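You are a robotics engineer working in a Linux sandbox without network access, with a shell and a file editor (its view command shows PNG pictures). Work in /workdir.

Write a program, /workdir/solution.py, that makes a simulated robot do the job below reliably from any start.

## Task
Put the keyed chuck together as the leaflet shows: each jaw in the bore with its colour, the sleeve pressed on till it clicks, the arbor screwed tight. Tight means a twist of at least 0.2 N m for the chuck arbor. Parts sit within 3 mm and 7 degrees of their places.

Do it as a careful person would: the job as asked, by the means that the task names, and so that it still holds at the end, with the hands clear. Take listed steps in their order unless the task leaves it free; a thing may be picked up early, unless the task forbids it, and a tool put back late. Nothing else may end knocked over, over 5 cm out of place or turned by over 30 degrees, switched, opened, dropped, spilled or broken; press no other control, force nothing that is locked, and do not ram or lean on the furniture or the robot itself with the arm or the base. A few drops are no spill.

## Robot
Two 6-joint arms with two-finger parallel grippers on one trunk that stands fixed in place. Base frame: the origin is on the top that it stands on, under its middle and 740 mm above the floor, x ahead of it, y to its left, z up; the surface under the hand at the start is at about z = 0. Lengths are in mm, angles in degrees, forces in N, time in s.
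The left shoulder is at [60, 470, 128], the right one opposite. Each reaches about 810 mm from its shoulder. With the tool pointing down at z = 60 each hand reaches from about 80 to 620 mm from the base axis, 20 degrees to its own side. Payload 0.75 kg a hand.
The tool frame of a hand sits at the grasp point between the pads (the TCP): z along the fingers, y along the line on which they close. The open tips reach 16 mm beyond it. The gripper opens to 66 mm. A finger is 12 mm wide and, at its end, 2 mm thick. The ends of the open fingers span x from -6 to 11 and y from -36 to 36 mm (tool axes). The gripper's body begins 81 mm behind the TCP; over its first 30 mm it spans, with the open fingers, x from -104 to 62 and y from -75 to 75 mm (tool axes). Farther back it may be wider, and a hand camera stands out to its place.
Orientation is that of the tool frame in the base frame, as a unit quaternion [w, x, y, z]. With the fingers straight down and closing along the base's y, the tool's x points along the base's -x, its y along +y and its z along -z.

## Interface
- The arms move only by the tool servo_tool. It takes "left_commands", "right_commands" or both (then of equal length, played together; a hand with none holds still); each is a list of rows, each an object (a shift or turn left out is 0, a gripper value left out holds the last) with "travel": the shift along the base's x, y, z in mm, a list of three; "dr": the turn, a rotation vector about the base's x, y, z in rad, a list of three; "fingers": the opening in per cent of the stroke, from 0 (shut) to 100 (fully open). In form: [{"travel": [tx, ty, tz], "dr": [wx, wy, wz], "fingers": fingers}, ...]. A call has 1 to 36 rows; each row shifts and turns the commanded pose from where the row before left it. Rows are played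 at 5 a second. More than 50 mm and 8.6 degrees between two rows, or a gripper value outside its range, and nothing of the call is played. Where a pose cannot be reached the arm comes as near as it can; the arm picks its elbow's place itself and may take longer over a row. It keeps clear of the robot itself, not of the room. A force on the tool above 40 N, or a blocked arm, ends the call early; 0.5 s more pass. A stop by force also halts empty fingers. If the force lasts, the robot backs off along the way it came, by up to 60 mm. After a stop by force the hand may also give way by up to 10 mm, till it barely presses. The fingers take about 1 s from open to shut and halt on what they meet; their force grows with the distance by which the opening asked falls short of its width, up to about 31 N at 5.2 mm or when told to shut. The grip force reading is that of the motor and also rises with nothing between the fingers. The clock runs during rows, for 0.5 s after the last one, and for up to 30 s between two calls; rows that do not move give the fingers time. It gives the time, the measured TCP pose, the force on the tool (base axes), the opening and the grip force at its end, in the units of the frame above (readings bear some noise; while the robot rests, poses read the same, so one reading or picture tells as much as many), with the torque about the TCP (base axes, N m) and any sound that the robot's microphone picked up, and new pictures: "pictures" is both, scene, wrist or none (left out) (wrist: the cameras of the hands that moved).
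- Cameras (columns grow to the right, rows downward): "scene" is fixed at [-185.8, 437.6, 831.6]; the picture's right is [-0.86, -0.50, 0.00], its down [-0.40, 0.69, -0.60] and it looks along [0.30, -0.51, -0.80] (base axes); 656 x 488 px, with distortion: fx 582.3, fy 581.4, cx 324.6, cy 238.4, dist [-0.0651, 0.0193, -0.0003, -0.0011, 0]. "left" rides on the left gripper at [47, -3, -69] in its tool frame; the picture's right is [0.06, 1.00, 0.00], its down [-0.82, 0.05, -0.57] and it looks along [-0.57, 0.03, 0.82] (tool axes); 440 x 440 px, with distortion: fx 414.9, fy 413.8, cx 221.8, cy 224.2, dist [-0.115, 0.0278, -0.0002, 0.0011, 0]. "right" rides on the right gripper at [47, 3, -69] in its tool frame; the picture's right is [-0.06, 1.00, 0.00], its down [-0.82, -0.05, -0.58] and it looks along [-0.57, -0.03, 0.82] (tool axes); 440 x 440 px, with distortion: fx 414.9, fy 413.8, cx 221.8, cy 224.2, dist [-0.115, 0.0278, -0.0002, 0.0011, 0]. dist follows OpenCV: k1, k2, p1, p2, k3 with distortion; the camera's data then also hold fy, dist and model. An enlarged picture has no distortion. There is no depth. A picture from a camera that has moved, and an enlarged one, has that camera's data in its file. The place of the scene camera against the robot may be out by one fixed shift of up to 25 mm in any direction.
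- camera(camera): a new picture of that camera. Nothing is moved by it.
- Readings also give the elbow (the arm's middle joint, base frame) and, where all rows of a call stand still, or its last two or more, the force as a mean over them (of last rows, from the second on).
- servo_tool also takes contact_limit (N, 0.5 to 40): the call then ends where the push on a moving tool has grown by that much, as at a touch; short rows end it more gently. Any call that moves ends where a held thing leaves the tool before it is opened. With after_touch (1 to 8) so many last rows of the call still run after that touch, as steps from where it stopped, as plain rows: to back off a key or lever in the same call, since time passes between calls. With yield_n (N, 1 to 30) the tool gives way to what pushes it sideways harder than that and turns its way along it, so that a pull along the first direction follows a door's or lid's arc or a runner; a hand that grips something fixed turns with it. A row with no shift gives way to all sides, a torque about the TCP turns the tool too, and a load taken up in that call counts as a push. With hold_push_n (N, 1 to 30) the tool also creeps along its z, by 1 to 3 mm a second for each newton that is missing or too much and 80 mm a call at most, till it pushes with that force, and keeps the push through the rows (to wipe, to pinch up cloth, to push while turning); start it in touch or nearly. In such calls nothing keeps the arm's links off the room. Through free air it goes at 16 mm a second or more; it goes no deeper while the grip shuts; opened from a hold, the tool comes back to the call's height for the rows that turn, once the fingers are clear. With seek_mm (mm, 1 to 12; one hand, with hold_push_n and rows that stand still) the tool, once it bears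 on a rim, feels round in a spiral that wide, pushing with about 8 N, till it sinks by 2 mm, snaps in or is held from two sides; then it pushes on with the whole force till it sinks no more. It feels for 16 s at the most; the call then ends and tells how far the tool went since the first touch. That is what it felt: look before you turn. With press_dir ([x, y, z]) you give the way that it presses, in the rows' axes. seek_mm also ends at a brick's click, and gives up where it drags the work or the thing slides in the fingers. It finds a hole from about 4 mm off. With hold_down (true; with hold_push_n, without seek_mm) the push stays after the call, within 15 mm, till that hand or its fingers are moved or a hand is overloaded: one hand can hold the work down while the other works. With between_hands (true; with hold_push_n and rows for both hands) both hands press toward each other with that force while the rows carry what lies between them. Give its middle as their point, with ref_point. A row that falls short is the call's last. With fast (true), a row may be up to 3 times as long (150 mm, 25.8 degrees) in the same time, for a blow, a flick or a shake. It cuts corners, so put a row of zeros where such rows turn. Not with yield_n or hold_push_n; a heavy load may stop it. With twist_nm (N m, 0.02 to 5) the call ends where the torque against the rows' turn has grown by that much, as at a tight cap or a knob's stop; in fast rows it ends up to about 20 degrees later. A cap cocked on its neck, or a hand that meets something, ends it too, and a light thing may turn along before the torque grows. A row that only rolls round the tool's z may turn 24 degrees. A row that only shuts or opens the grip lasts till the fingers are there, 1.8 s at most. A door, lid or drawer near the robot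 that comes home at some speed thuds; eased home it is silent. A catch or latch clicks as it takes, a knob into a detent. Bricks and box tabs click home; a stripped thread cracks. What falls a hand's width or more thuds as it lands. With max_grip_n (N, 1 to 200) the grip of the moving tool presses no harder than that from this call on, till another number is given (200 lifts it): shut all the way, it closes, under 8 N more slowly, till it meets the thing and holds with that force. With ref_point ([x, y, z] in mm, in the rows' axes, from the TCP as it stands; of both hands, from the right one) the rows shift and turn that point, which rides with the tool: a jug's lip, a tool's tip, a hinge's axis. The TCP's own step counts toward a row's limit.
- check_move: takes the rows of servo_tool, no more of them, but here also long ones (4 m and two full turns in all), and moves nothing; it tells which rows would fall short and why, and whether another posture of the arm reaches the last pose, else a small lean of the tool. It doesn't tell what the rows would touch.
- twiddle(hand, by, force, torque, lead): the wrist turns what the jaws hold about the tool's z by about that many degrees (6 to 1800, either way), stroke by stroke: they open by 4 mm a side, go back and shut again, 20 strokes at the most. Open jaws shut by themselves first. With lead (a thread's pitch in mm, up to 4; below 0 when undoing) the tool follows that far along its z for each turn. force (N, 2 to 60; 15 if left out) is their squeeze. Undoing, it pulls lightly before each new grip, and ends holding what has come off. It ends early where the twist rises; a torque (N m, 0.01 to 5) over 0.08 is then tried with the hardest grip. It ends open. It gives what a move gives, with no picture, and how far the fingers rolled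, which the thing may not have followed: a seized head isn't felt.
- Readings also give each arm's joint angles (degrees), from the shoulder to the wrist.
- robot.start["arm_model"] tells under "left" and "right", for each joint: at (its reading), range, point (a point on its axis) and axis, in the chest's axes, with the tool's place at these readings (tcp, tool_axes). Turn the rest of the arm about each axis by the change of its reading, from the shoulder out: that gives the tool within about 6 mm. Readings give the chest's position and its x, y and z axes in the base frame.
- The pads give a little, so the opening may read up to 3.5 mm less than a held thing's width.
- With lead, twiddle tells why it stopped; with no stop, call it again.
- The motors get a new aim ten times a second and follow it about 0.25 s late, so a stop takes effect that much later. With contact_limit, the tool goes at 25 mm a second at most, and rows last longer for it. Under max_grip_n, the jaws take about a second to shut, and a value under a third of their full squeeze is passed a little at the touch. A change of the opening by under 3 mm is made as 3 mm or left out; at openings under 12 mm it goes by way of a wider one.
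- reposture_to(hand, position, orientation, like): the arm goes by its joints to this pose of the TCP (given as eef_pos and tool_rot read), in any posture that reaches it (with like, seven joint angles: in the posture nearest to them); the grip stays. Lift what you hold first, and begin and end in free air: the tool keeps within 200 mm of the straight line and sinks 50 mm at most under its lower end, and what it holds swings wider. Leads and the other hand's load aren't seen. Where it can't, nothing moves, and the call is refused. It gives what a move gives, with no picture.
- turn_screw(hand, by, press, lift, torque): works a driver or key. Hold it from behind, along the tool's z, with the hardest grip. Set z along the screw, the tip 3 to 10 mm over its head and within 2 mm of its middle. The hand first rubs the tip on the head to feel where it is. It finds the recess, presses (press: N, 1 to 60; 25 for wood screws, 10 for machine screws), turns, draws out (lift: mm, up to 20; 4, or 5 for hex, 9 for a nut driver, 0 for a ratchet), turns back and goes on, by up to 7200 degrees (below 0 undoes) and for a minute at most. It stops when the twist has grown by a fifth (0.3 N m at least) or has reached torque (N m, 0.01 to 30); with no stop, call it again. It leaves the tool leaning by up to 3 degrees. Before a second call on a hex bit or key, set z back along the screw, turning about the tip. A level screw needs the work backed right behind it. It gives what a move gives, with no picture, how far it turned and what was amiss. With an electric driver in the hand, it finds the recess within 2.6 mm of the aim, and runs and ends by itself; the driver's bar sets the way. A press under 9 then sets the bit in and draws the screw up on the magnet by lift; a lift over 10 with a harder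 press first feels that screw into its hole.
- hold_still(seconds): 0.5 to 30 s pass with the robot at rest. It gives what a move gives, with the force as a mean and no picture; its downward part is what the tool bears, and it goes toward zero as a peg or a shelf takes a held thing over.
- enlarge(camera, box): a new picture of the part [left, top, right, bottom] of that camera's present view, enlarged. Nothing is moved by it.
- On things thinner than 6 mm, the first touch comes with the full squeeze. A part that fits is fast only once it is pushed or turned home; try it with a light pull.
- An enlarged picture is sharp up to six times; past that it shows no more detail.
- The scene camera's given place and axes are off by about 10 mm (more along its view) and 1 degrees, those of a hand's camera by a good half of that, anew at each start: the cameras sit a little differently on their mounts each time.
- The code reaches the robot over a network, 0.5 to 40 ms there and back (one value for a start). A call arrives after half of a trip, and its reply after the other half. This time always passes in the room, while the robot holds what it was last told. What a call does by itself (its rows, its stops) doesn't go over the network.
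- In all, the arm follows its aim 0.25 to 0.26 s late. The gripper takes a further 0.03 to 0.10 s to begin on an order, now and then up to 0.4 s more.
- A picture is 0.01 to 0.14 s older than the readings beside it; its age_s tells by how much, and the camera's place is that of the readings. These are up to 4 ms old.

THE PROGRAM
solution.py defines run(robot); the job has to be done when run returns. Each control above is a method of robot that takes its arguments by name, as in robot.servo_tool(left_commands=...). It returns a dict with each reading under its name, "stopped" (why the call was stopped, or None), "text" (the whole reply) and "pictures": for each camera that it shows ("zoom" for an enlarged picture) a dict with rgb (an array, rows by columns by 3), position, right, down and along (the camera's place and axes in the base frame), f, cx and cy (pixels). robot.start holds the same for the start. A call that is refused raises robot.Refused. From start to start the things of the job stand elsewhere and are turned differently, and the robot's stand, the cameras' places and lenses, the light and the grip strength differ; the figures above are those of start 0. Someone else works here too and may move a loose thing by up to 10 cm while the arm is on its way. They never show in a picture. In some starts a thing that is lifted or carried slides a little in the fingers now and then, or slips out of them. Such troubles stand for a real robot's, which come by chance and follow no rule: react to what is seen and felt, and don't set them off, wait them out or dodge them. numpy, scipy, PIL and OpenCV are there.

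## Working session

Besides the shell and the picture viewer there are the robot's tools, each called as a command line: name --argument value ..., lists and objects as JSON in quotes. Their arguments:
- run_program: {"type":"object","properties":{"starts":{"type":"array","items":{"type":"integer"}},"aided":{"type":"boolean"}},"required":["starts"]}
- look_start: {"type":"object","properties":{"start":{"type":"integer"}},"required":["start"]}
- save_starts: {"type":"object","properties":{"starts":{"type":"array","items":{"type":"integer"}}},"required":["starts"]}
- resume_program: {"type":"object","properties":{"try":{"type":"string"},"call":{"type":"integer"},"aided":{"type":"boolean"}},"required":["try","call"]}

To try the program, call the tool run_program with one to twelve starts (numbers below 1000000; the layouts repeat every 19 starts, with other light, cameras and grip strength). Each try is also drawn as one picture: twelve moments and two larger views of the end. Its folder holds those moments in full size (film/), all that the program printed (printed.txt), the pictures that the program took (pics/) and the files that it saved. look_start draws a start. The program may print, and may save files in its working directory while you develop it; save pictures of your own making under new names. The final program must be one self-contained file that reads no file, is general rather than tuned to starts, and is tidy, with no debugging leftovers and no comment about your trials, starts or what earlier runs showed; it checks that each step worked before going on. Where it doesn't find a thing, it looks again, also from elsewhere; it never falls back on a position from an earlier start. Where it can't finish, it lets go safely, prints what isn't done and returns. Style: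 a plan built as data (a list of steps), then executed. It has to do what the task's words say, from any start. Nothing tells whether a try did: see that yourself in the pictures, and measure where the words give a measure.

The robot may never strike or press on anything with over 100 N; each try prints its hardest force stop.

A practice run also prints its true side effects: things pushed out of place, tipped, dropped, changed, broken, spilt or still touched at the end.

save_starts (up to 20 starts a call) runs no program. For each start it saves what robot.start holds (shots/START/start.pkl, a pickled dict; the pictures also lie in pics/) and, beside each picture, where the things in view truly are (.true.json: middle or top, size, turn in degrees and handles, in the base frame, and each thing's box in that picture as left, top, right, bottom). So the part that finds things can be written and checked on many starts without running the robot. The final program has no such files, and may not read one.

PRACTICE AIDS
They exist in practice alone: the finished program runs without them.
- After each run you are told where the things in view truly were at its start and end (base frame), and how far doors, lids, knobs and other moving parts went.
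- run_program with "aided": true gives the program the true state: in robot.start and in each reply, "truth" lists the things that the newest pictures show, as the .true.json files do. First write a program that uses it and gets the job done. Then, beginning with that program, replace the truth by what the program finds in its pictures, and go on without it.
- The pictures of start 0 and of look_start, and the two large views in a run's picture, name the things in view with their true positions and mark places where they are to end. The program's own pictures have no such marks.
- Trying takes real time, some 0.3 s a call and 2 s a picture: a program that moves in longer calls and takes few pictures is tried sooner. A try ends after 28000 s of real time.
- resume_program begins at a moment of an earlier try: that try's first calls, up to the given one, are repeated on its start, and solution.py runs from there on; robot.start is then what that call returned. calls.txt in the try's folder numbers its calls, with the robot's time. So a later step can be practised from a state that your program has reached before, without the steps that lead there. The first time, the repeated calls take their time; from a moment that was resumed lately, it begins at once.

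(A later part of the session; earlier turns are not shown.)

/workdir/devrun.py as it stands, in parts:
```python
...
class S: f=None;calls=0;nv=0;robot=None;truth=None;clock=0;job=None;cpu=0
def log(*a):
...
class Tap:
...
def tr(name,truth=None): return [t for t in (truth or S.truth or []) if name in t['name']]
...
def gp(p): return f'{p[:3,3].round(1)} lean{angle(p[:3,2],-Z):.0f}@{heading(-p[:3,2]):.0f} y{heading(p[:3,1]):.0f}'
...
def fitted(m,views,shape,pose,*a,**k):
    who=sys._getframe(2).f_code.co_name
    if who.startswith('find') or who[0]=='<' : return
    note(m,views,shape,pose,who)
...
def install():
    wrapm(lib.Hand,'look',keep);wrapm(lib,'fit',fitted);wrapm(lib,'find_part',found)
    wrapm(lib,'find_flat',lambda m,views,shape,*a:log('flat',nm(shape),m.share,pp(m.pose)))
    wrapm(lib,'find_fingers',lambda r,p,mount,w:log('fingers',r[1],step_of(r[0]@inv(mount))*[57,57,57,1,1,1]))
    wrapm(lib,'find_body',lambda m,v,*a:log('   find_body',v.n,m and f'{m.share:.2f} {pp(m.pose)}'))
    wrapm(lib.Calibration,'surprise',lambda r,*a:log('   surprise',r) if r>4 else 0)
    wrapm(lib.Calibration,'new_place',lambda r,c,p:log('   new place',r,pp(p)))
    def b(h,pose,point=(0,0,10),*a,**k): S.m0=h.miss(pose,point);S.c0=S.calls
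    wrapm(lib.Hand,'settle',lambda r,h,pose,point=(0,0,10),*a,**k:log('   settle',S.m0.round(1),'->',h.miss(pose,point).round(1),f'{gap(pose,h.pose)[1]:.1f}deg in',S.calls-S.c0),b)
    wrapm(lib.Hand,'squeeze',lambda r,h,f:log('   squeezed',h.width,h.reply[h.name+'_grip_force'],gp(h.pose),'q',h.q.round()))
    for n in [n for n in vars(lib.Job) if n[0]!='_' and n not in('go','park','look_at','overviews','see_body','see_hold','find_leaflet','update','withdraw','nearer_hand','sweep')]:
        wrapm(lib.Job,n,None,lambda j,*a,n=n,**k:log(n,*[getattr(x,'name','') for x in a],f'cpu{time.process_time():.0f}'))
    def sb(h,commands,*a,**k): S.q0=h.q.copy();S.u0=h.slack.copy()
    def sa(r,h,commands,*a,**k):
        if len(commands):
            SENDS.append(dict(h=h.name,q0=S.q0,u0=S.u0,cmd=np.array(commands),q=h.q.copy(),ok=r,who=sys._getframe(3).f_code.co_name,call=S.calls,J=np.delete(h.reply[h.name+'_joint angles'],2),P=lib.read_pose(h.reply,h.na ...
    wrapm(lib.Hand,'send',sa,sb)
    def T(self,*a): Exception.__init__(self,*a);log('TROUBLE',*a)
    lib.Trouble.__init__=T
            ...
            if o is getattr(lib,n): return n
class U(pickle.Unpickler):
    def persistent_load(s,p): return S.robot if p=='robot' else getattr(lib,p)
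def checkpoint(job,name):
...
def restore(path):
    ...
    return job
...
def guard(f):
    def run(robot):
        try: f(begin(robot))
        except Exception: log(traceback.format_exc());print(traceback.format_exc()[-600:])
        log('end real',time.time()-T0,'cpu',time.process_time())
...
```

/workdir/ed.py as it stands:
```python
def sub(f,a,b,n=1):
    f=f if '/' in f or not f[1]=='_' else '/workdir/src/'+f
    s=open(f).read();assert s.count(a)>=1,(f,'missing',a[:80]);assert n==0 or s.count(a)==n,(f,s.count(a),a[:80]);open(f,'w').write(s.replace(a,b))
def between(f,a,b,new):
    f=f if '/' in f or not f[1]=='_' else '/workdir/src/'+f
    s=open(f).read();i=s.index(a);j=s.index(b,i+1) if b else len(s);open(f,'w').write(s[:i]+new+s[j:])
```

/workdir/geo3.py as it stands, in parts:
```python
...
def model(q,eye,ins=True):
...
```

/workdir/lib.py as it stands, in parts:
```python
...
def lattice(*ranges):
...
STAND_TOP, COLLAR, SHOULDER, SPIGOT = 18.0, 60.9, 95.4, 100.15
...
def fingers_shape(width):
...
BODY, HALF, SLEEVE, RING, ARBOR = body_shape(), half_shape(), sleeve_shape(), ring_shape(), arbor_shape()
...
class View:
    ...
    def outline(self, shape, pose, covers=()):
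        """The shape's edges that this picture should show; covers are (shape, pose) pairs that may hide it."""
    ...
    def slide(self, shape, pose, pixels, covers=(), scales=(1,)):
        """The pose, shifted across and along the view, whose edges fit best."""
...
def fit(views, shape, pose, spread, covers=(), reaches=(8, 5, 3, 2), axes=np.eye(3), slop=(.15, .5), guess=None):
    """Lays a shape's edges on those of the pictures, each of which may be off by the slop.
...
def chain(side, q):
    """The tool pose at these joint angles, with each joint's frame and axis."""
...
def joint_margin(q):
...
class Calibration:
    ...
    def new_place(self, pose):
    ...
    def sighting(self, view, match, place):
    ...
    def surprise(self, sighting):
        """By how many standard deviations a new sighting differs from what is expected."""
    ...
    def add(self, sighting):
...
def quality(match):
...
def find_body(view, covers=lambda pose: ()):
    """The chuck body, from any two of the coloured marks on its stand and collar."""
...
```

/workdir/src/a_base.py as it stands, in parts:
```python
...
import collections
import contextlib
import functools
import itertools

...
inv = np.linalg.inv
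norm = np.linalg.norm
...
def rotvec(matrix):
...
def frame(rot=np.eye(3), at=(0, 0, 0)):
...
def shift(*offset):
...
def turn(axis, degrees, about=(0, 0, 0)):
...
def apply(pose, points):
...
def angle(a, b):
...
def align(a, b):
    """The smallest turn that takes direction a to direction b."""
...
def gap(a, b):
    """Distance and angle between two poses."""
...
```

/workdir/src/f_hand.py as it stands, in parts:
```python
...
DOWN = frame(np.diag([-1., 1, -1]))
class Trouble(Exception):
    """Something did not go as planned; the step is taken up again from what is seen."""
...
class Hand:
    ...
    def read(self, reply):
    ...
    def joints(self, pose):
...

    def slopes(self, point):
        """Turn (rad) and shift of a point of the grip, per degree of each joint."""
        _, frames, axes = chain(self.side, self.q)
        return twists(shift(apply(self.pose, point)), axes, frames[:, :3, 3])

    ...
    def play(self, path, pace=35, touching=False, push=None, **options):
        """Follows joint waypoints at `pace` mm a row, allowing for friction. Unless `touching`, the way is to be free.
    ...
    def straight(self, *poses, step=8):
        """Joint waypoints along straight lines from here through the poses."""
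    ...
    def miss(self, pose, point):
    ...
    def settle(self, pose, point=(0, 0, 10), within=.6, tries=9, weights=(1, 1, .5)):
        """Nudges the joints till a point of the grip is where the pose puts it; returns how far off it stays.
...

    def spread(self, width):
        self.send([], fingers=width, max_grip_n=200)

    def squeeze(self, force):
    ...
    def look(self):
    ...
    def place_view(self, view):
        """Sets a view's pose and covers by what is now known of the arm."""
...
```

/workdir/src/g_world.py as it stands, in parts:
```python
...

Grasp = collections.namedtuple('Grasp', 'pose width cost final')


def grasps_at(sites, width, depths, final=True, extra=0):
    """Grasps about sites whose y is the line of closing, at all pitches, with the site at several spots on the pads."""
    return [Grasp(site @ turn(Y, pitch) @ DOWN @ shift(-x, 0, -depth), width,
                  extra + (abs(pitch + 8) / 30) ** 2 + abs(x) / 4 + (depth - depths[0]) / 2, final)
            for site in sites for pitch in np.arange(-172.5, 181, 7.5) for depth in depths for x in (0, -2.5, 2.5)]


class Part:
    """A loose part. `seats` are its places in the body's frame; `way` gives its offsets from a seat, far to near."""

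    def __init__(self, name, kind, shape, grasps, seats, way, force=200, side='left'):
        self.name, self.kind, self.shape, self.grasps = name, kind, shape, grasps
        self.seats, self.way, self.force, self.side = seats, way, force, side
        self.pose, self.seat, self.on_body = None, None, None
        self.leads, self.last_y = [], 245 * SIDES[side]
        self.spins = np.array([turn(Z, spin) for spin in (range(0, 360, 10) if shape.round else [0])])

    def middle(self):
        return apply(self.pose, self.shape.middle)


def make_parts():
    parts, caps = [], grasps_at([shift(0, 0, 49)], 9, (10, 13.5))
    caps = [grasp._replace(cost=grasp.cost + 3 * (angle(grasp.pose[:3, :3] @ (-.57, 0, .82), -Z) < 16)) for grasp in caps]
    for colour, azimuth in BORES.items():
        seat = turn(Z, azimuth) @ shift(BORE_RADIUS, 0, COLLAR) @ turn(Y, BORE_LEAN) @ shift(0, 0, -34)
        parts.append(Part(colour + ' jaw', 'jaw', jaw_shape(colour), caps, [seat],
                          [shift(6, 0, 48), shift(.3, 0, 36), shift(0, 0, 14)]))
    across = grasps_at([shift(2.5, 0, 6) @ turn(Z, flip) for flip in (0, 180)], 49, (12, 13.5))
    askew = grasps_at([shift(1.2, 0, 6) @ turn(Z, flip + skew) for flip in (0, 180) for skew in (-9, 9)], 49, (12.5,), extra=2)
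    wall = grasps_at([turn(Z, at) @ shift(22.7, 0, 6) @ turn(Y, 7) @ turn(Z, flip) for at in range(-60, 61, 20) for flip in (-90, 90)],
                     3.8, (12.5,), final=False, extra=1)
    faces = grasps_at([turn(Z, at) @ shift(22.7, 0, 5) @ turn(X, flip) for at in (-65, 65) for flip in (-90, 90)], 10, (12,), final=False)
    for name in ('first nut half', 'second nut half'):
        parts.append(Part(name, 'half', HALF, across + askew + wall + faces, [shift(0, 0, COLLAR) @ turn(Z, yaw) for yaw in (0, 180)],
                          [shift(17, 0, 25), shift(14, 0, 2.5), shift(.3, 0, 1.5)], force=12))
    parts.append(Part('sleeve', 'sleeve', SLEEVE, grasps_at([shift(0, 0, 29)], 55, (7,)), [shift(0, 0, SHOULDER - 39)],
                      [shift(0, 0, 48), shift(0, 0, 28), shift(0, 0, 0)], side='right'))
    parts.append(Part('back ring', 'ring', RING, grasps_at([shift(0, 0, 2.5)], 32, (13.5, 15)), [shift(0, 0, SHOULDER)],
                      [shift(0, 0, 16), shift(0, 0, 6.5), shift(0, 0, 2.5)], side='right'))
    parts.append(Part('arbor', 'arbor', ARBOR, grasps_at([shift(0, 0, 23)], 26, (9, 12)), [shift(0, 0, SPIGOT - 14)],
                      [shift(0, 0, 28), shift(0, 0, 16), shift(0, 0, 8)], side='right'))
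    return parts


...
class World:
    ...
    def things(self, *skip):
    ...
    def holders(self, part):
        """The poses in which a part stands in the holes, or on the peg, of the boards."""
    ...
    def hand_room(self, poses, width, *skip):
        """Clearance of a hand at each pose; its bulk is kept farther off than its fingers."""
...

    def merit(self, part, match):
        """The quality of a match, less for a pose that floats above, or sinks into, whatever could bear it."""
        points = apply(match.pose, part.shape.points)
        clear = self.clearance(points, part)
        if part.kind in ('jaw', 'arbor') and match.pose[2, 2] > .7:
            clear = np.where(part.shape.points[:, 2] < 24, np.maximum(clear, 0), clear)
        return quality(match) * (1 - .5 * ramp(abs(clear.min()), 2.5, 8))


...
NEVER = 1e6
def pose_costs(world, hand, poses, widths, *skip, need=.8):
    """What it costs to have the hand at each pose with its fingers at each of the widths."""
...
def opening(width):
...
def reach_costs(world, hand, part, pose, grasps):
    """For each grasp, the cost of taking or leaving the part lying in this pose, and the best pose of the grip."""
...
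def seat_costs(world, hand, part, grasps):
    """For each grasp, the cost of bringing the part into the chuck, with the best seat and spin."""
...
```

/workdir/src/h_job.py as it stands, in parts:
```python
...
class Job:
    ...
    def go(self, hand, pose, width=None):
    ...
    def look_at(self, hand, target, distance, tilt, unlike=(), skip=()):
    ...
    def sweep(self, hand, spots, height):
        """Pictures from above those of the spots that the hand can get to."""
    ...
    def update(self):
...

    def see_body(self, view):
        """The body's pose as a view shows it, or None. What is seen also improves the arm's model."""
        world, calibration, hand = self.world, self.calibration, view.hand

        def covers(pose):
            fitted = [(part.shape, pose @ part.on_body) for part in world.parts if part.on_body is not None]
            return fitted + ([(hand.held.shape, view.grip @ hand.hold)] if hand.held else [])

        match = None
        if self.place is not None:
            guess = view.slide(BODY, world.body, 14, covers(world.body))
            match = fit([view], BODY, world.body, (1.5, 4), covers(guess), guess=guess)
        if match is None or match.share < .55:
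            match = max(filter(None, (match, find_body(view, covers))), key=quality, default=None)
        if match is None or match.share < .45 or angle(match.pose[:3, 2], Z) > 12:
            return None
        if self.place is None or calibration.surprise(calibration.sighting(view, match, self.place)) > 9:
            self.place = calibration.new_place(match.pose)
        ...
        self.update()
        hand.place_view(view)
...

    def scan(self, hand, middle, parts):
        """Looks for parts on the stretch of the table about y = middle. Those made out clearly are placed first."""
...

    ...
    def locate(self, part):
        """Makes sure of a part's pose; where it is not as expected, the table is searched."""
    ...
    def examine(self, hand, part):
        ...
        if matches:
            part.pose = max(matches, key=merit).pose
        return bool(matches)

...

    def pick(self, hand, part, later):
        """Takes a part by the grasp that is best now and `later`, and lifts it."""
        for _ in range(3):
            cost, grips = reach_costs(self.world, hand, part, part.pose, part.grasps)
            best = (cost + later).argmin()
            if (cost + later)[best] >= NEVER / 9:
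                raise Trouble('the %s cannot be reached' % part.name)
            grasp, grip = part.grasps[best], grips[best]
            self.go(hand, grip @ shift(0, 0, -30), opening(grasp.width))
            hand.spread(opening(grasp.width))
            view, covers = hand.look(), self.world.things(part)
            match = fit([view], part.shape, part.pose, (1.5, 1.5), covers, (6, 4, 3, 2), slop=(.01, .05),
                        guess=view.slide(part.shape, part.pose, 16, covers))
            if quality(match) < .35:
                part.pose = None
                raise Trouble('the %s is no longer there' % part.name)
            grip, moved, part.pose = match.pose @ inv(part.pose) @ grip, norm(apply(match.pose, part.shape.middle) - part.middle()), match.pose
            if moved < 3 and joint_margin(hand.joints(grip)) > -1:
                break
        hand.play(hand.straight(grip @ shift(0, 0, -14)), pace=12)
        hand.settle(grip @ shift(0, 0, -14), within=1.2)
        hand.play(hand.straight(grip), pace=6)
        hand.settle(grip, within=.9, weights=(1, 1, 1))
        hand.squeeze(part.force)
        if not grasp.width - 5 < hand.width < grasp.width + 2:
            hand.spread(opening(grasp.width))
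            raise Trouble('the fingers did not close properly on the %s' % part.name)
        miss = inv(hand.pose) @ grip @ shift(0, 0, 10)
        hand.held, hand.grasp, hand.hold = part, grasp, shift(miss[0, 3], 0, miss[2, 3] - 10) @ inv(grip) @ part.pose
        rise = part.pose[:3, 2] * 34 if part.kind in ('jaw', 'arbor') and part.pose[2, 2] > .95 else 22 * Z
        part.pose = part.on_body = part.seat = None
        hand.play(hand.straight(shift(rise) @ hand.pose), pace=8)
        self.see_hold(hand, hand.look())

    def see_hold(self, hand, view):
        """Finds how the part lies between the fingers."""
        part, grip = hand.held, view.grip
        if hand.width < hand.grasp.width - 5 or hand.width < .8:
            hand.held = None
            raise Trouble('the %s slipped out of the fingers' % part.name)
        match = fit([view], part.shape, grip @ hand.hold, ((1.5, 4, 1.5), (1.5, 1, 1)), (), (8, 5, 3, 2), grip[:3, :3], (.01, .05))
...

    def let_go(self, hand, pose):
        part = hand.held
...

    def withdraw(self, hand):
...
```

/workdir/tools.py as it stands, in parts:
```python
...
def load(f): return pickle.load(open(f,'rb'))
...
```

resume_program --try "024_start12" --call 274 --aided true

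```text
start 12: the program ran to its end; ended at 552 s after 42 calls; force stops 0; side effects: ck sleeve is still touched; picture: runs/026_start12/film.png
truly, at the start (base frame, mm): chuck body on its stand middle [188.0, 10.0, 50.0], turned -9.0 degrees; red chuck jaw middle [210.0, 253.0, 36.0], turned -83.0 degrees; yellow chuck jaw middle [217.0, 198.0, 36.0], turned -83.0 degrees; blue chuck jaw middle [223.0, 143.0, 36.0], turned -83.0 degrees; split nut half middle [98.0, 167.0, 14.0], turned -23.0 degrees; split nut half middle [131.0, 289.0, 11.0], turned 112.0 degrees; back ring middle [116.0, -224.0, 20.0], turned -92.0 degrees; knurled sleeve middle [175.0, -118.0, 28.0], turned 173.0 degrees; chuck arbor middle [216.0, -288.0, 14.0], turned -97.0 degrees; chuck leaflet middle [401.0, -13.0, 133.0], turned -92.0 degrees; jaw board middle [172.0, 193.0, 16.0], turned -83.0 degrees; sleeve board middle [158.0, -178.0, 13.0], turned -92.0 degrees
truly, at the end (base frame, mm): chuck body on its stand middle [188.0, 10.0, 50.0], turned -9.0 degrees; red chuck jaw middle [190.0, 22.0, 56.0], turned -75.0 degrees; yellow chuck jaw middle [61.0, 59.0, 5.0], turned -19.0 degrees; blue chuck jaw middle [197.0, 2.0, 56.0], turned -65.0 degrees; split nut half middle [200.0, 9.0, 67.0], turned -7.0 degrees; split nut half middle [177.0, 12.0, 67.0], turned 172.0 degrees; back ring middle [116.0, -224.0, 20.0], turned -92.0 degrees; knurled sleeve middle [189.0, 15.0, 132.0], turned 65.0 degrees; chuck arbor middle [216.0, -288.0, 14.0], turned -97.0 degrees; chuck leaflet middle [401.0, -13.0, 133.0], turned -92.0 degrees; jaw board middle [172.0, 193.0, 16.0], turned -83.0 degrees; sleeve board middle [158.0, -178.0, 13.0], turned -92.0 degrees
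ine 106, in run
    try: f(begin(robot))
         ~^^^^^^^^^^^^^^
  File "solution.py", line 17, in run
    home=job.lower(h,part);log('home miss',h.miss(home,h.hold[:3,3]),gap(home,h.pose));h.look()
  File "/workdir/devrun.py", line 29, in g
    r=f(*a,**k)
  File "/workdir/lib.py", line 1459, in lower
    seat, spin = self.present(hand, part)
                 ~~~~~~~~~~~~^^^^^^^^^^^^
  File "/workdir/devrun.py", line 29, in g
    r=f(*a,**k)
  File "/workdir/lib.py", line 1451, in present
    raise Trouble('the chuck body is not where it was')
lib.Trouble: the chuck body is not where it was
```

```bash
cd /workdir; W=330 ./o | grep -v 'fit scan\|examine\|present' | tail -120
```

```text
runs/026_start12
[274 0s] nut 1.37 [185.8  12.3  79. ] lean15@81 y171
[287 493s]    settle [ 0.6 -1.5 -1.6] -> [-1.1  0.2 -1.1] 0.4deg in 9
[289 499s]    squeezed 46.90 8.00 [186.7  12.2  80.2] lean15@83 y171 q [ 70.  18.  96.  11.  53. 148.]
[294 504s] [{'name': 'split nut half', 'centre': [200.0, 9.0, 67.0], 'size': [24.0, 49.0, 10.0], 'yaw': -7.0, 'tilt': 0, 'foot_top_z': [62.0, 72.0]}, {'name': 'split nut half', 'centre': [177.0, 12.0, 67.0], 'size': [24.0, 49.0, 10.0], 'yaw': 172.0, 'tilt': 0, 'foot_top_z': [62.0, 72.0]}]
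[294 504s] CHECKPOINT nut
[294 504s] locate sleeve cpu2
[299 517s]    found SLEEVE 0.77 [ 173. -118.   29.] t0;
[299 517s] pick right sleeve  cpu3
[303 530s]    fit pick SLEEVE v[82] sh0.86 p0.88 n214 d[ 2.2  0.  -0.2] r[ 0.2 -0.1 -0. ]
[304 532s]    settle [-0.7 -0.5 -0.9] -> [-0.7 -0.5 -0.9] 0.2deg in 0
[311 542s]    settle [ 0.7  1.  -0.4] -> [ 0.3  0.5 -1.1] 0.6deg in 6
[312 544s]    squeezed 54.00 29.90 [ 176.5 -117.6   46.8] lean14@49 y-40 q [  68.   18.  102.   11.   72. -160.]
[314 545s]    fit see_hold SLEEVE v[83] sh0.83 p0.86 n198 d[-0.4 -0.4 -0.1] r[-0.5  0.1 -0. ]
[314 545s] CHECKPOINT sleeve_held
[314 545s] lower right sleeve cpu5
[316 552s]    fit see_hold SLEEVE v[84] sh0.85 p0.77 n198 d[ 0.  -0.1  0. ] r[-0.  0. -0.]
[316 552s]    fit see_body BODY v[84] sh0.40 p0.50 n23 d[-0.1 -0.   0. ] r[ 0.   0.1 -0.3]
[316 552s]    find_body 84 None
[316 552s] TROUBLE the chuck body is not where it was
[316 552s] Traceback (most recent call last):
  File "/workdir/devrun.py", line 106, in run
    try: f(begin(robot))
         ~^^^^^^^^^^^^^^
  File "solution.py", line 17, in run
    home=job.lower(h,part);log('home miss',h.miss(home,h.hold[:3,3]),gap(home,h.pose));h.look()
  File "/workdir/devrun.py", line 29, in g
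    r=f(*a,**k)
  File "/workdir/lib.py", line 1459, in lower
                 ~~~~~~~~~~~~^^^^^^^^^^^^
  File "/workdir/devrun.py", line 29, in g
    r=f(*a,**k)
    raise Trouble('the chuck body is not where it was')
lib.Trouble: the chuck body is not where it was

[316 552s] end real 112.66 cpu 5.27
```

```bash
cd /workdir; cp runs/025*/v086.pkl runs/026_start12/v186.pkl; cp runs/025*/v088.pkl runs/026_start12/v188.pkl; python show.py 026 77r 78r 79 84 186r 188r
```

```text
(no output)
```

View /workdir/tmp/a.png

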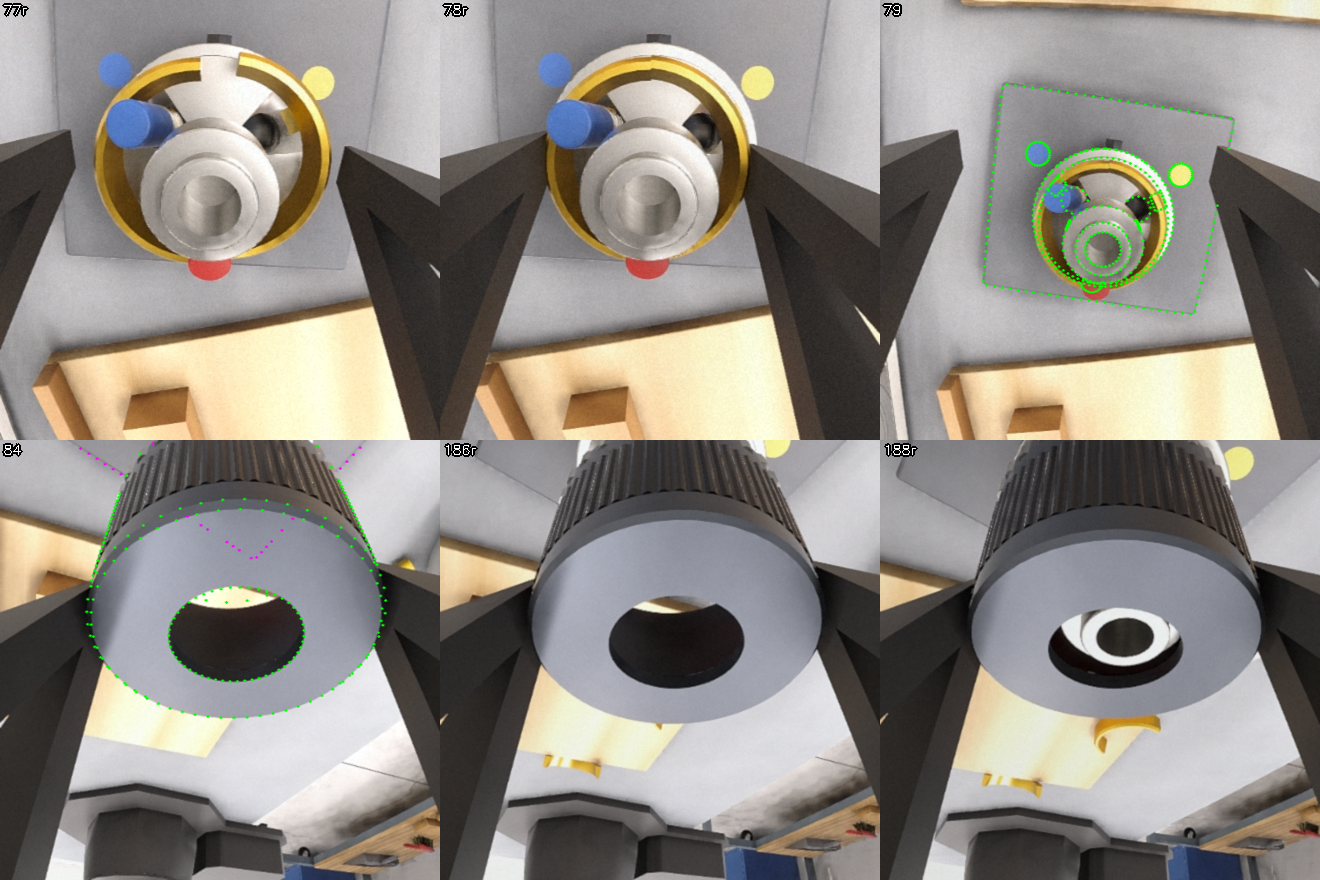

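```bash
cd /workdir; python - <<'E'
from ed import *
# grasps: preferred pitch per part
between('g_world.py','def grasps_at(','class Part','''def grasps_at(sites, width, depths, final=True, extra=0, best=8):
    """Grasps about sites whose y is the line of closing, at all pitches, with the site at several spots on the pads.

    At a pitch of 35, the camera looks down the site's z.
    """
    return [Grasp(site @ turn(Y, pitch) @ DOWN @ shift(-x, 0, -depth), width,
                  extra + min(abs(pitch - best) / 30, 2) ** 2 + abs(x) / 4 + (depth - depths[0]) / 2, final)
            for site in sites for pitch in np.arange(-172.5, 181, 7.5) for depth in depths for x in (0, -2.5, 2.5)]


''')
sub('g_world.py',"grasps_at([shift(0, 0, 49)], 9, (10, 13.5))","grasps_at([shift(0, 0, 49)], 9, (10, 13.5), best=4)")
sub('g_world.py',"[shift(6, 0, 48), shift(.3, 0, 36), shift(0, 0, 14)]","[shift(6, 0, 50), shift(.6, 0, 38), shift(0, 0, 14)]")
sub('g_world.py',"[shift(0, 0, 48), shift(0, 0, 28), shift(0, 0, 0)]","[shift(0, 0, 50), shift(0, 0, 19), shift(0, 0, 3)]")
sub('g_world.py',"grasps_at([shift(0, 0, 29)], 55, (7,))","grasps_at([shift(0, 0, 26)], 55, (9,), best=22)")
sub('g_world.py',"grasps_at([shift(0, 0, 2.5)], 32, (13.5, 15))","grasps_at([shift(0, 0, 2.5)], 32, (13.5, 15), best=15)")
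sub('g_world.py','''    def merit(self''','''    def grounded(self, part, pose):
        """The pose, laid flat if it nearly is, and raised or lowered onto what bears the part."""
        for held in self.holders(part):
            if gap(pose, held)[0] < 4 and angle(pose[:3, 2], Z) < 8:
                return shift(0, 0, held[2, 3] - pose[2, 3]) @ frame(align(pose[:3, 2], Z)[:3, :3] @ pose[:3, :3], pose[:3, 3])
        up = Z * np.sign(pose[2, 2])
        if angle(pose[:3, 2], up) < 6:
            middle = apply(pose, part.shape.middle)
            pose = shift(middle) @ align(pose[:3, 2], up) @ shift(-middle) @ pose
        rises = np.arange(-5, 5.1, .25)
        free = self.room(np.array([shift(0, 0, rise) @ pose for rise in rises]), part.shape.points, part) > -.2
        return shift(0, 0, rises[free.argmax()]) @ pose if free.any() and not free[0] else pose

    def merit(self''')
sub('h_job.py',"            part.pose = max(matches, key=merit).pose\n","            part.pose = world.grounded(part, max(matches, key=merit).pose)\n")
between('h_job.py','    def see_body(','    def scan(','''    def body_covers(self, view, pose):
        hand = view.hand
        fitted = [(part.shape, pose @ part.on_body) for part in self.world.parts if part.on_body is not None]
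        return fitted + ([(hand.held.shape, view.grip @ hand.hold)] if hand.held else [])

    def see_body(self, view, search=True):
        """The body's pose as a view shows it, or None. What is seen also improves the arm's model."""
        world, calibration, covers, match = self.world, self.calibration, functools.partial(self.body_covers, view), None
        if self.place is not None:
            guess = view.slide(BODY, world.body, 14 if search else 6, covers(world.body))
            match = fit([view], BODY, world.body, (1.5, 4) if search else (.5, 1.2), covers(guess), guess=guess)
        if search and (match is None or match.share < .55 or match.count < 60):
            match = max(filter(None, (match, find_body(view, covers))), key=quality, default=None)
        if match is None or match.share < .45 or match.count < 60 or angle(match.pose[:3, 2], Z) > 12:
            return None
        if self.place is None or calibration.surprise(calibration.sighting(view, match, self.place)) > 9:
            if not search:
                return None
            self.place = calibration.new_place(match.pose)
        calibration.add(calibration.sighting(view, match, self.place))
        self.update()
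        view.hand.place_view(view)
        return fit([view], BODY, world.body, (.15, (.7, .7, .4)), covers(world.body), (4, 3, 2), slop=(.01, .05)).pose

    def seek_body(self, hand):
        """Looks for the body over the middle of the table, best with an empty hand."""
        for other in sorted(self.hands.values(), key=lambda other: (other.held is not None, other is not hand)):
            for y in (0, 70, -70):
                if any(self.see_body(view) is not None for view in self.sweep(other, [(170, y)], 250)):
                    return
        raise Trouble('the chuck body was not found')

    def sight_body(self, hand, goal):
        """Looks at the body with the hand turned as at a pose near it, from where it shows past the hand's load."""
        world, view, options = self.world, copy.copy(self.overview[hand.name][0]), []
        offsets = lattice(*[np.arange(-66, 67, 22)] * 2, (0, 20, 45, 70))
        poses = np.array([shift(offset) @ goal for offset in offsets])
        room = world.hand_room(poses, hand.width, hand.held)
        if hand.held:
            room = np.minimum(room, world.room(poses @ hand.hold, hand.held.shape.points, hand.held))
        free = (room > 9) & (joint_margin(hand.joints(poses)) > 0)
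        for distance, k in sorted(zip(norm(offsets[free], axis=1) / 40, np.flatnonzero(free))):
            if options and min(options)[0] < distance - 6:
                break
            view.grip, view.pose, view.covers = poses[k], poses[k] @ hand.eye, [(fingers_shape(hand.width), poses[k])]
            options.append((distance - min(len(view.outline(BODY, world.body, self.body_covers(view, world.body))) / 40, 6), k))
        if not options:
            raise Trouble('no place from which the %s hand can see the chuck' % hand.name)
        self.go(hand, poses[min(options)[1]])
        view = hand.look()
        if hand.held:
            self.see_hold(hand, view)
        return self.see_body(view)

    def approach(self, hand, goal):
        """Makes sure of the body from near a pose given in its frame; tells whether it stands where it was thought to."""
        before = self.world.body
        if self.sight_body(hand, before @ goal) is None:
            self.seek_body(hand)
            return False
        distance, degrees = gap(self.world.body, before)
        return distance < 8 and degrees < 4

''')
sub('a_base.py','import contextlib\n','import contextlib\nimport copy\n')
between('h_job.py','    def pick(','    def let_go(','''    def pick(self, hand, part, later):
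        """Takes a part by the grasp that is best now and `later`, and lifts it."""
        cost, grips = reach_costs(self.world, hand, part, part.pose, part.grasps)
        best = (cost + later).argmin()
        if (cost + later)[best] >= NEVER / 9:
            raise Trouble('the %s cannot be reached' % part.name)
        grasp, grip = part.grasps[best], grips[best]
        hold = inv(grip) @ part.pose
        self.go(hand, grip @ shift(0, 0, -30), opening(grasp.width))
        hand.spread(opening(grasp.width))
        view, covers = hand.look(), self.world.things(part)
        match = fit([view], part.shape, part.pose, (1.5, 1.5), covers, (6, 4, 3, 2), slop=(.01, .05),
                    guess=view.slide(part.shape, part.pose, 16, covers))
        if quality(match) < .35 or gap(match.pose, part.pose)[0] > 8:
            raise Trouble('the %s is no longer where it was' % part.name)
        grip = hand.reachable(match.pose @ inv(hold))
        hand.play(hand.straight(grip @ shift(0, 0, -14)), pace=12)
        hand.settle(grip @ shift(0, 0, -14), within=1.5)
        hand.play(hand.straight(grip), pace=6)
        hand.settle(grip, within=1.1, weights=(1, 1, 1))
        hand.squeeze(part.force)
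        if not grasp.width - 5 < hand.width < grasp.width + 2:
            hand.spread(opening(grasp.width))
            self.withdraw(hand)
            raise Trouble('the fingers did not close properly on the %s' % part.name)
        hold = inv(hand.pose) @ match.pose
        hand.take(part, grasp, shift(0, apply(inv(grip) @ match.pose, grasp.site)[1] - apply(hold, grasp.site)[1], 0) @ hold)
        rise = part.pose[:3, 2] * 34 if part.kind in ('jaw', 'arbor') and part.pose[2, 2] > .9 else 22 * Z
        part.pose = part.on_body = part.seat = None
        hand.play(hand.straight(hand.reachable(shift(rise) @ hand.pose)), pace=8)
        self.see_hold(hand, hand.look())

    def see_hold(self, hand, view):
        """Finds how the part lies between the fingers."""
        part, grip = hand.held, view.grip
        if hand.width < max(hand.grasp.width - 5, .8):
            hand.held = None
            raise Trouble('the %s slipped out of the fingers' % part.name)
        settings = dict(reaches=(8, 5, 3, 2), axes=grip[:3, :3], slop=(.01, .05))
        match = fit([view], part.shape, grip @ hand.first_hold, ((1.5, 4, 1.5), (1.5, 1, 1)), guess=grip @ hand.hold, **settings)
        if match.share < .9 * hand.clarity:
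            site = apply(hand.hold, hand.grasp.site)
            guesses = [grip @ shift(x, 0, z) @ turn(Y, pitch, site) @ hand.hold for x, z, pitch in lattice((-3, 0, 3), (-3, 0, 3, 6), (-10, 0, 10))]
            rough = max((fit([view], part.shape, guess, ((1, 6, 1), (3, .5, 3)), **settings) for guess in guesses), key=quality)
            if rough.share > match.share + .08:
                match, hand.first_hold = rough, inv(grip) @ rough.pose
        if quality(match) > .3:
            hand.hold, hand.clarity = inv(grip) @ match.pose, match.share

    # ------------------------------------------------------------ bringing it to the chuck

    def present(self, hand, part):
        """Brings the held part just before its seat; returns the seat's pose as last seen, and the part's spin."""
        world = self.world
        for _ in range(4):
            cost, [(seat, spin)] = seat_costs(world, hand, part, [hand.grasp._replace(pose=inv(hand.hold))])
            if cost[0] >= NEVER / 9:
                raise Trouble('the %s cannot be fitted as it is held' % part.name)
            if self.approach(hand, seat @ part.way[0] @ spin @ inv(hand.hold)):
                break
        else:
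            raise Trouble('the chuck body does not keep still')
        body = world.body
        for offset in part.way[:2]:
            goal = body @ seat @ offset @ spin @ inv(hand.hold)
            if offset is part.way[0]:
                self.go(hand, goal)
            else:
                hand.play(hand.straight(goal), pace=8)
            hand.settle(goal, hand.hold[:3, 3], 1.2)
            view = hand.look()
            self.see_hold(hand, view)
            seen = self.see_body(view, search=False)
            body = body if seen is None else seen
        part.seat = seat
        return body @ seat, spin

    def lower(self, hand, part):
        """Brings the held part onto its seat."""
        seat, spin = self.present(hand, part)
        near, home = (seat @ offset @ spin @ inv(hand.hold) for offset in part.way[1:])
        hand.settle(near, hand.hold[:3, 3], .6, weights=(1, 1, .3))
        hand.play(hand.straight(home, step=3), pace=3, touching=True)
        return home

''')
sub('g_world.py',"'pose width cost final'","'pose site width cost final'")
sub('g_world.py',"shift(-x, 0, -depth), width,","shift(-x, 0, -depth), site[:3, 3], width,")
sub('f_hand.py',"    def spread(",'''    def take(self, part, grasp, hold):
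        self.held, self.grasp, self.hold, self.first_hold, self.clarity = part, grasp, hold, hold, .6

    def spread(''')
sub('f_hand.py',"    def slopes(",'''    def reachable(self, pose):
        """The pose, leant about the fingertips as little as it takes to keep the joints within their ranges."""
        tips = apply(pose, 12 * Z)
        poses = np.array([turn(axis, lean, tips) @ pose for lean in range(9) for axis in (Y, self.side * -X, -Y, self.side * X)])
        return poses[(joint_margin(self.joints(poses)) > -.6).argmax()]

    def slopes(''')
sub('devrun.py',"'nearer_hand','sweep')","'nearer_hand','sweep','body_covers','sight_body')")
sub('devrun.py',"if who.startswith('find') or who[0]=='<' : return","if who.startswith('find') or who[0]=='<' or who=='scan': return")
E
python build.py; cat > solution.py <<'E'
import sys; sys.path.insert(0,'/workdir')
from devrun import *
@guard
def run(robot):
    job=restore('020_start12/ck_red.pkl');w=job.world
    for part in w.parts[1:5]:
        hand=job.hands['left']
        for k in range(3):
          try:
            job.locate(part)
            job.pick(hand,part,seat_costs(w,hand,part,part.grasps)[0]+[g.cost for g in part.grasps]);break
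          except Trouble: pass
        if 'second' in part.name: part.way[-1]=shift(4.5,0,1.5)
        home=job.lower(hand,part);log('home miss',hand.miss(home,hand.hold[:3,3]))
        job.let_go(hand,w.body@part.seat);part.on_body=part.seat
        checkpoint(job,part.name.split()[0])
    h=hand
    poses=np.array([w.body@shift(0,0,COLLAR+6)@turn(Z,a)@turn(Y,p)@DOWN@shift(0,0,-12.5) for a in (90,270,60,120,240,300) for p in range(-40,41,5)])
    cost=pose_costs(w,h,poses,(66,52),*w.parts[3:5],need=.2)+3*(1+poses[:,2,2])+np.repeat([0,0,1,1,1,1],17)
    g=poses[cost.argmin()];log('nut',cost.min(),gp(g))
    job.go(h,g@shift(0,0,-30),66);h.spread(66);body=job.see_body(h.look());g=body@inv(w.body)@g
    h.play(h.straight(g),pace=6);h.settle(g,within=.9,weights=(1,1,1));h.squeeze(10);h.look();h.spread(62);job.withdraw(h)
    job.see_body(job.look_at(h,apply(w.body,70*Z),150,12,(),[BODY]));log(tr('split nut'))
    checkpoint(job,'nut')
    part=w.parts[5];h=job.hands['right'];job.locate(part)
    job.pick(h,part,seat_costs(w,h,part,part.grasps)[0]+[g.cost for g in part.grasps])
    checkpoint(job,'sleeve_held')
    home=job.lower(h,part);log('home miss',h.miss(home,h.hold[:3,3]),gap(home,h.pose));h.look();log(tr('knurled'))
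    checkpoint(job,'sleeve_low')
    for f in (8,14):
        d=chain(h.side,h.q)[0][:3,:3]@h.pose[:3,:3].T@-Z
        h.read(robot.servo_tool(right_commands=[{'travel':[0,0,0]}]*10,hold_push_n=f,press_dir=d.tolist(),pictures='none'))
        log(f,'miss',h.miss(home,h.hold[:3,3]),np.degrees(rotvec(h.pose@inv(home))),h.reply['right_contact_force'],h.reply.get('right_mean force'),h.width);job.see_hold(h,h.look());log(tr('knurled'))
E
```

```text
(no output)
```

resume_program --try "020_start12" --call 112 --aided true

```text
start 12: the program ran to its end; ended at 200 s after 0 calls; force stops 0; side effects: none; picture: runs/027_start12/film.png
truly, at the start (base frame, mm): chuck body on its stand middle [188.0, 10.0, 50.0], turned -9.0 degrees; red chuck jaw middle [210.0, 253.0, 36.0], turned -83.0 degrees; yellow chuck jaw middle [217.0, 198.0, 36.0], turned -83.0 degrees; blue chuck jaw middle [223.0, 143.0, 36.0], turned -83.0 degrees; split nut half middle [98.0, 167.0, 14.0], turned -23.0 degrees; split nut half middle [131.0, 289.0, 11.0], turned 112.0 degrees; back ring middle [116.0, -224.0, 20.0], turned -92.0 degrees; knurled sleeve middle [175.0, -118.0, 28.0], turned 173.0 degrees; chuck arbor middle [216.0, -288.0, 14.0], turned -97.0 degrees; chuck leaflet middle [401.0, -13.0, 133.0], turned -92.0 degrees; jaw board middle [172.0, 193.0, 16.0], turned -83.0 degrees; sleeve board middle [158.0, -178.0, 13.0], turned -92.0 degrees
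truly, at the end (base frame, mm): chuck body on its stand middle [188.0, 10.0, 50.0], turned -9.0 degrees; red chuck jaw middle [189.0, 22.0, 56.0], turned -74.0 degrees; yellow chuck jaw middle [217.0, 198.0, 36.0], turned -83.0 degrees; blue chuck jaw middle [223.0, 143.0, 36.0], turned -83.0 degrees; split nut half middle [98.0, 167.0, 14.0], turned -23.0 degrees; split nut half middle [131.0, 289.0, 11.0], turned 112.0 degrees; back ring middle [116.0, -224.0, 20.0], turned -92.0 degrees; knurled sleeve middle [175.0, -118.0, 28.0], turned 173.0 degrees; chuck arbor middle [216.0, -288.0, 14.0], turned -97.0 degrees; jaw board middle [172.0, 193.0, 16.0], turned -83.0 degrees; chuck leaflet middle [401.0, -13.0, 133.0], turned -92.0 degrees; sleeve board middle [158.0, -178.0, 13.0], turned -92.0 degrees
Traceback (most recent call last):
  File "/workdir/devrun.py", line 106, in run
    try: f(begin(robot))
         ~^^^^^^^^^^^^^^
  File "solution.py", line 5, in run
    job=restore('020_start12/ck_red.pkl');w=job.world
  File "/workdir/devrun.py", line 90, in restore
    job,S.calls,S.nv=U(open('/workdir/runs/'+path,'rb')).load()
                     ~~~~~~~~~~~~~~~~~~~~~~~~~~~~~~~~~~~~~~~~^^
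TypeError: Grasp.__new__() missing 1 required positional argument: 'final'
```

```bash
cd /workdir; W=200 ./o | grep -v 'fit scan\|examine\|present\|approach\|let_go\|locate\|fit see_hold' | tail -120
```

```text
runs/027_start12
[0 0s] Traceback (most recent call last):
  File "/workdir/devrun.py", line 106, in run
    try: f(begin(robot))
         ~^^^^^^^^^^^^^^
  File "solution.py", line 5, in run
    job=restore('020_start12/ck_red.pkl');w=job.world
  File "/workdir/devrun.py", line 90, in restore
    job,S.calls,S.nv=U(open('/workdir/runs/'+path,'rb')).load()
                     ~~~~~~~~~~~~~~~~~~~~~~~~~~~~~~~~~~~~~~~~^^
TypeError: Grasp.__new__() missing 1 required positional argument: 'final'

[0 0s] end real 0.01 cpu 0.70
```

```bash
cd /workdir; python - <<'E'
from ed import *
sub('devrun.py',"    def persistent_load(s,p)","""    def find_class(s,m,n):
        if n=='Grasp': return AnyGrasp
        return super().find_class(m,n)
    def persistent_load(s,p)""")
sub('devrun.py',"class U(","""class AnyGrasp:
    def __new__(c,*a): return lib.Grasp(*a) if len(a)==len(lib.Grasp._fields) else lib.Grasp(*[None]*len(lib.Grasp._fields))
class U(""")
sub('devrun.py',"print(traceback.format_exc()[-600:])","print(traceback.format_exc()[-120:])")
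E
python -c "
import devrun;from devrun import *
class R: start=load('shots/12/start.pkl')
S.robot=R();j=restore('020_start12/ck_red.pkl');print(j.world.body)"
```

```text
[[  0.99   0.15   0.   184.94]
 [ -0.15   0.99   0.     9.01]
 [  0.     0.     1.     0.  ]
 [  0.     0.     0.     1.  ]]
```

resume_program --try "020_start12" --call 112 --aided true

```text
start 12: the program ran to its end; ended at 487 s after 175 calls; force stops 0; side effects: ck sleeve is still touched; picture: runs/028_start12/film.png
truly, at the start (base frame, mm): chuck body on its stand middle [188.0, 10.0, 50.0], turned -9.0 degrees; red chuck jaw middle [210.0, 253.0, 36.0], turned -83.0 degrees; yellow chuck jaw middle [217.0, 198.0, 36.0], turned -83.0 degrees; blue chuck jaw middle [223.0, 143.0, 36.0], turned -83.0 degrees; split nut half middle [98.0, 167.0, 14.0], turned -23.0 degrees; split nut half middle [131.0, 289.0, 11.0], turned 112.0 degrees; back ring middle [116.0, -224.0, 20.0], turned -92.0 degrees; knurled sleeve middle [175.0, -118.0, 28.0], turned 173.0 degrees; chuck arbor middle [216.0, -288.0, 14.0], turned -97.0 degrees; chuck leaflet middle [401.0, -13.0, 133.0], turned -92.0 degrees; jaw board middle [172.0, 193.0, 16.0], turned -83.0 degrees; sleeve board middle [158.0, -178.0, 13.0], turned -92.0 degrees
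truly, at the end (base frame, mm): chuck body on its stand middle [187.0, 11.0, 50.0], turned -10.0 degrees; red chuck jaw middle [189.0, 24.0, 56.0], turned -76.0 degrees; yellow chuck jaw middle [80.0, 66.0, 5.0], turned 134.0 degrees; blue chuck jaw middle [197.0, 3.0, 56.0], turned -39.0 degrees; split nut half middle [199.0, 9.0, 67.0], turned -10.0 degrees; split nut half middle [176.0, 14.0, 67.0], turned 169.0 degrees; back ring middle [116.0, -224.0, 20.0], turned -92.0 degrees; knurled sleeve middle [187.0, 12.0, 77.0], turned -65.0 degrees; chuck arbor middle [216.0, -288.0, 14.0], turned -97.0 degrees; jaw board middle [172.0, 193.0, 16.0], turned -83.0 degrees; chuck leaflet middle [401.0, -13.0, 133.0], turned -92.0 degrees; sleeve board middle [158.0, -178.0, 13.0], turned -92.0 degrees
```

```bash
cd /workdir; W=200 ./o | grep -v 'fit scan\|examine\|present\|approach\|let_go\|locate\|fit see_hold' | tail -120
```

```text
runs/028_start12
[116 207s]    found JAW 0.48 [215. 200.  36.] t1;
[116 207s]    found JAW 0.50 [214. 199.  35.] t2; 0.38 [224. 201.  33.] t2;
[116 207s] pick left yellow jaw  cpu2
[119 213s]    fit pick JAW v[42] sh0.60 p0.98 n82 d[ 2.5  1.3 -0.9] r[-0.5  1.   0. ]
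[120 216s]    settle [ 0.1 -0.8  0.8] -> [ 0.1 -0.8  0.8] 0.3deg in 0
[122 219s]    settle [ 1.1 -0.3  0.3] -> [-0.3  0.6  0.3] 0.3deg in 1
[123 220s]    squeezed 8.10 30.20 [218.8 201.9  66.8] lean31@53 y-36 q [  39.   -1.  130.   43.   55. -111.]
[125 222s] lower left yellow jaw cpu4
[130 232s]    settle [1.  0.7 0.5] -> [-0.9 -0.   0.6] 1.0deg in 2
[141 246s]    settle [ 0.8  1.5 -2.2] -> [ 1.7  0.9 -1.9] 1.6deg in 9
[151 259s]    settle [ 1.6  1.3 -1.9] -> [-1.  -0.8 -1.2] 1.2deg in 9
[152 262s] home miss [11.61  4.36  0.36]
[154 265s] CHECKPOINT yellow
[158 272s]    found JAW 0.67 [222. 145.  37.] t1;
[158 272s] pick left blue jaw  cpu8
[161 277s]    fit pick JAW v[49] sh0.69 p0.84 n86 d[-0.5  0.4  1.2] r[0.7 0.1 0. ]
[163 281s]    settle [ 1.6 -0.4  0.4] -> [ 0.7 -0.9  0.4] 0.1deg in 1
[164 283s]    settle [ 0.1  0.2 -0.5] -> [ 0.1  0.2 -0.5] 0.4deg in 0
[165 284s]    squeezed 8.10 30.20 [222.  144.7  69.7] lean1@-109 y8 q [ 62.   8. 111.   4.  60. -20.]
[167 286s] lower left blue jaw cpu9
[174 298s]    settle [0.5 0.1 9.6] -> [ 0.6  0.  -1.8] 0.9deg in 4
[177 302s]    settle [-2.3  1.  -1.1] -> [ 0.1 -0.   0. ] 0.4deg in 1
[184 311s]    settle [0.1 0.9 0.5] -> [0.3 0.7 1.3] 1.4deg in 6
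[185 313s] home miss [ 0.84 -0.96 -0.77]
[187 317s] CHECKPOINT blue
[191 325s]    found HALF 0.63 [125. 294.  11.] t38;
[191 325s]    found HALF 0.41 [126. 293.  13.] t37; 0.18 [138. 292.  12.] t31;
[191 325s] pick left first nut half  cpu15
[194 336s]    fit pick HALF v[56] sh0.80 p0.80 n170 d[ 0.3 -0.  -3.8] r[ 0.5 -0.9 -1.4]
[195 339s]    settle [ 0.4 -0.8  2.3] -> [ 0.4 -0.8  2.3] 0.9deg in 0
[196 341s]    settle [-0.1  0.5 -0.3] -> [-0.1  0.5 -0.3] 0.1deg in 0
[197 342s]    squeezed 47.60 11.00 [129.9 290.5  27.5] lean16@79 y16 q [ 56. -24. 157.  23.  36. -32.]
[199 345s] lower left first nut half cpu16
[203 352s]    settle [ 0.7 -1.   3.1] -> [ 0.  -0.1  0.7] 0.4deg in 1
[206 355s]    settle [ 1.9  1.3 -5. ] -> [-0.4 -0.7 -1.1] 0.6deg in 1
[210 360s]    settle [-0.4 -0.9 -1. ] -> [ 0.1 -0.  -1.1] 0.6deg in 3
[211 362s] home miss [-0.45 -1.01 -1.7 ]
[213 365s] CHECKPOINT first
[217 372s]    found HALF 0.42 [ 96. 169.   5.] t175;
[217 372s]    found HALF 0.68 [ 95. 171.  11.] t1; 0.19 [ 88. 162.   8.] t1;
[217 372s] pick left second nut half  cpu21
[220 380s]    fit pick HALF v[63] sh0.80 p0.92 n162 d[-0.1 -0.5 -0.9] r[-0.2 -0.1  0.1]
[221 382s]    settle [-0.7 -0.3 -0.5] -> [-0.7 -0.3 -0.5] 0.2deg in 0
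[223 385s]    settle [ 0.1  1.1 -0.5] -> [-0.1 -0.1 -0.8] 0.3deg in 1
[224 387s]    squeezed 47.60 10.60 [ 88.7 172.6  28.3] lean22@-22 y67 q [ 71.  11. 120.  22.  64.  37.]
[226 388s] lower left second nut half cpu22
[230 396s]    settle [ 3.5 -1.5  1.4] -> [-0.9 -0.5 -0.7] 0.6deg in 1
[233 399s]    settle [-0.9  0.8 -3.2] -> [-0.8 -0.3  1. ] 0.4deg in 1
[240 408s]    settle [-0.7 -0.4  1.5] -> [0.3 0.1 1.2] 0.2deg in 6
[241 410s] home miss [-0.9   0.45  1.09]
[243 412s] CHECKPOINT second
[243 412s] nut 1.38 [186.9  13.8  79. ] lean15@81 y171
[249 424s]    settle [-1.4 -0.1 -0.1] -> [ 0.4 -0.2  0.7] 0.4deg in 2
[250 427s]    squeezed 47.30 8.10 [187.6  14.6  79.3] lean15@80 y171 q [ 70.  18.  97.  13.  53. 145.]
[255 432s] [{'name': 'split nut half', 'centre': [199.0, 9.0, 67.0], 'size': [24.0, 49.0, 10.0], 'yaw': -10.0, 'tilt': 0, 'foot_top_z': [62.0, 72.0]}, {'name': 'split nut half', 'centre': [175.0, 14.0
[255 432s] CHECKPOINT nut
[260 445s]    found SLEEVE 0.76 [ 175. -116.   29.] t0;
[260 445s] pick right sleeve  cpu26
[263 450s]    fit pick SLEEVE v[73] sh0.74 p0.98 n161 d[1.5 0.4 1.1] r[ 0.3  0.5 -0. ]
[264 453s]    settle [ 0.9  1.2 -0. ] -> [ 0.9  1.2 -0. ] 0.7deg in 0
[268 459s]    settle [1.5 2.  1.8] -> [ 0.7  0.2 -0.5] 0.4deg in 3
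[269 460s]    squeezed 54.60 30.20 [ 175.7 -118.5   45.3] lean16@-90 y-2 q [ 67.   3. 126.  15.  36. 157.]
[271 462s] CHECKPOINT sleeve_held
[271 462s] lower right sleeve cpu27
[273 468s]    find_body 75 0.62 [185.1  11.8   3. ] t0@-77 x-10
[277 475s]    settle [ 0.6  0.3 -3.2] -> [ 0.6  0.4 -0.3] 0.3deg in 3
[278 475s]    fit see_body BODY v[76] sh0.48 p0.32 n195 d[-0.3  0.1 -0. ] r[ 0.  0. -0.]
[280 479s]    settle [-0.8  2.5  1. ] -> [0.8 0.4 0.5] 0.7deg in 1
[281 479s]    settle [0.2 0.4 0.7] -> [0.2 0.4 0.7] 0.7deg in 0
[282 482s] home miss [ 0.43 -0.12 -3.74] (np.float64(3.810880640973498), np.float64(0.43977910676232795))
[283 482s] [{'name': 'knurled sleeve', 'centre': [187.0, 11.0, 81.0], 'size': [55.0, 55.0, 39.0], 'yaw': -64.0, 'tilt': 1, 'foot_top_z': [61.0, 101.0]}]
[283 482s] CHECKPOINT sleeve_low
[284 484s] 8 miss [-0.27 -1.17 -2.68] [ 0.79 -0.54  0.3 ] [3.9, 7.9, 12.3] [2.43, 3.74, 8.41] 54.60
[285 484s] [{'name': 'knurled sleeve', 'centre': [187.0, 12.0, 80.0], 'size': [55.0, 55.0, 39.0], 'yaw': -64.0, 'tilt': 0, 'foot_top_z': [61.0, 100.0]}]
[286 487s] 14 miss [-0.17 -1.28  0.67] [ 1.16 -0.51  0.71] [3.1, 5.4, 15.3] [3.84, 5.64, 14.83] 54.40
[287 487s] [{'name': 'knurled sleeve', 'centre': [187.0, 12.0, 77.0], 'size': [55.0, 55.0, 39.0], 'yaw': -65.0, 'tilt': 0, 'foot_top_z': [58.0, 97.0]}]
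[287 487s] end real 182.52 cpu 28.98
```

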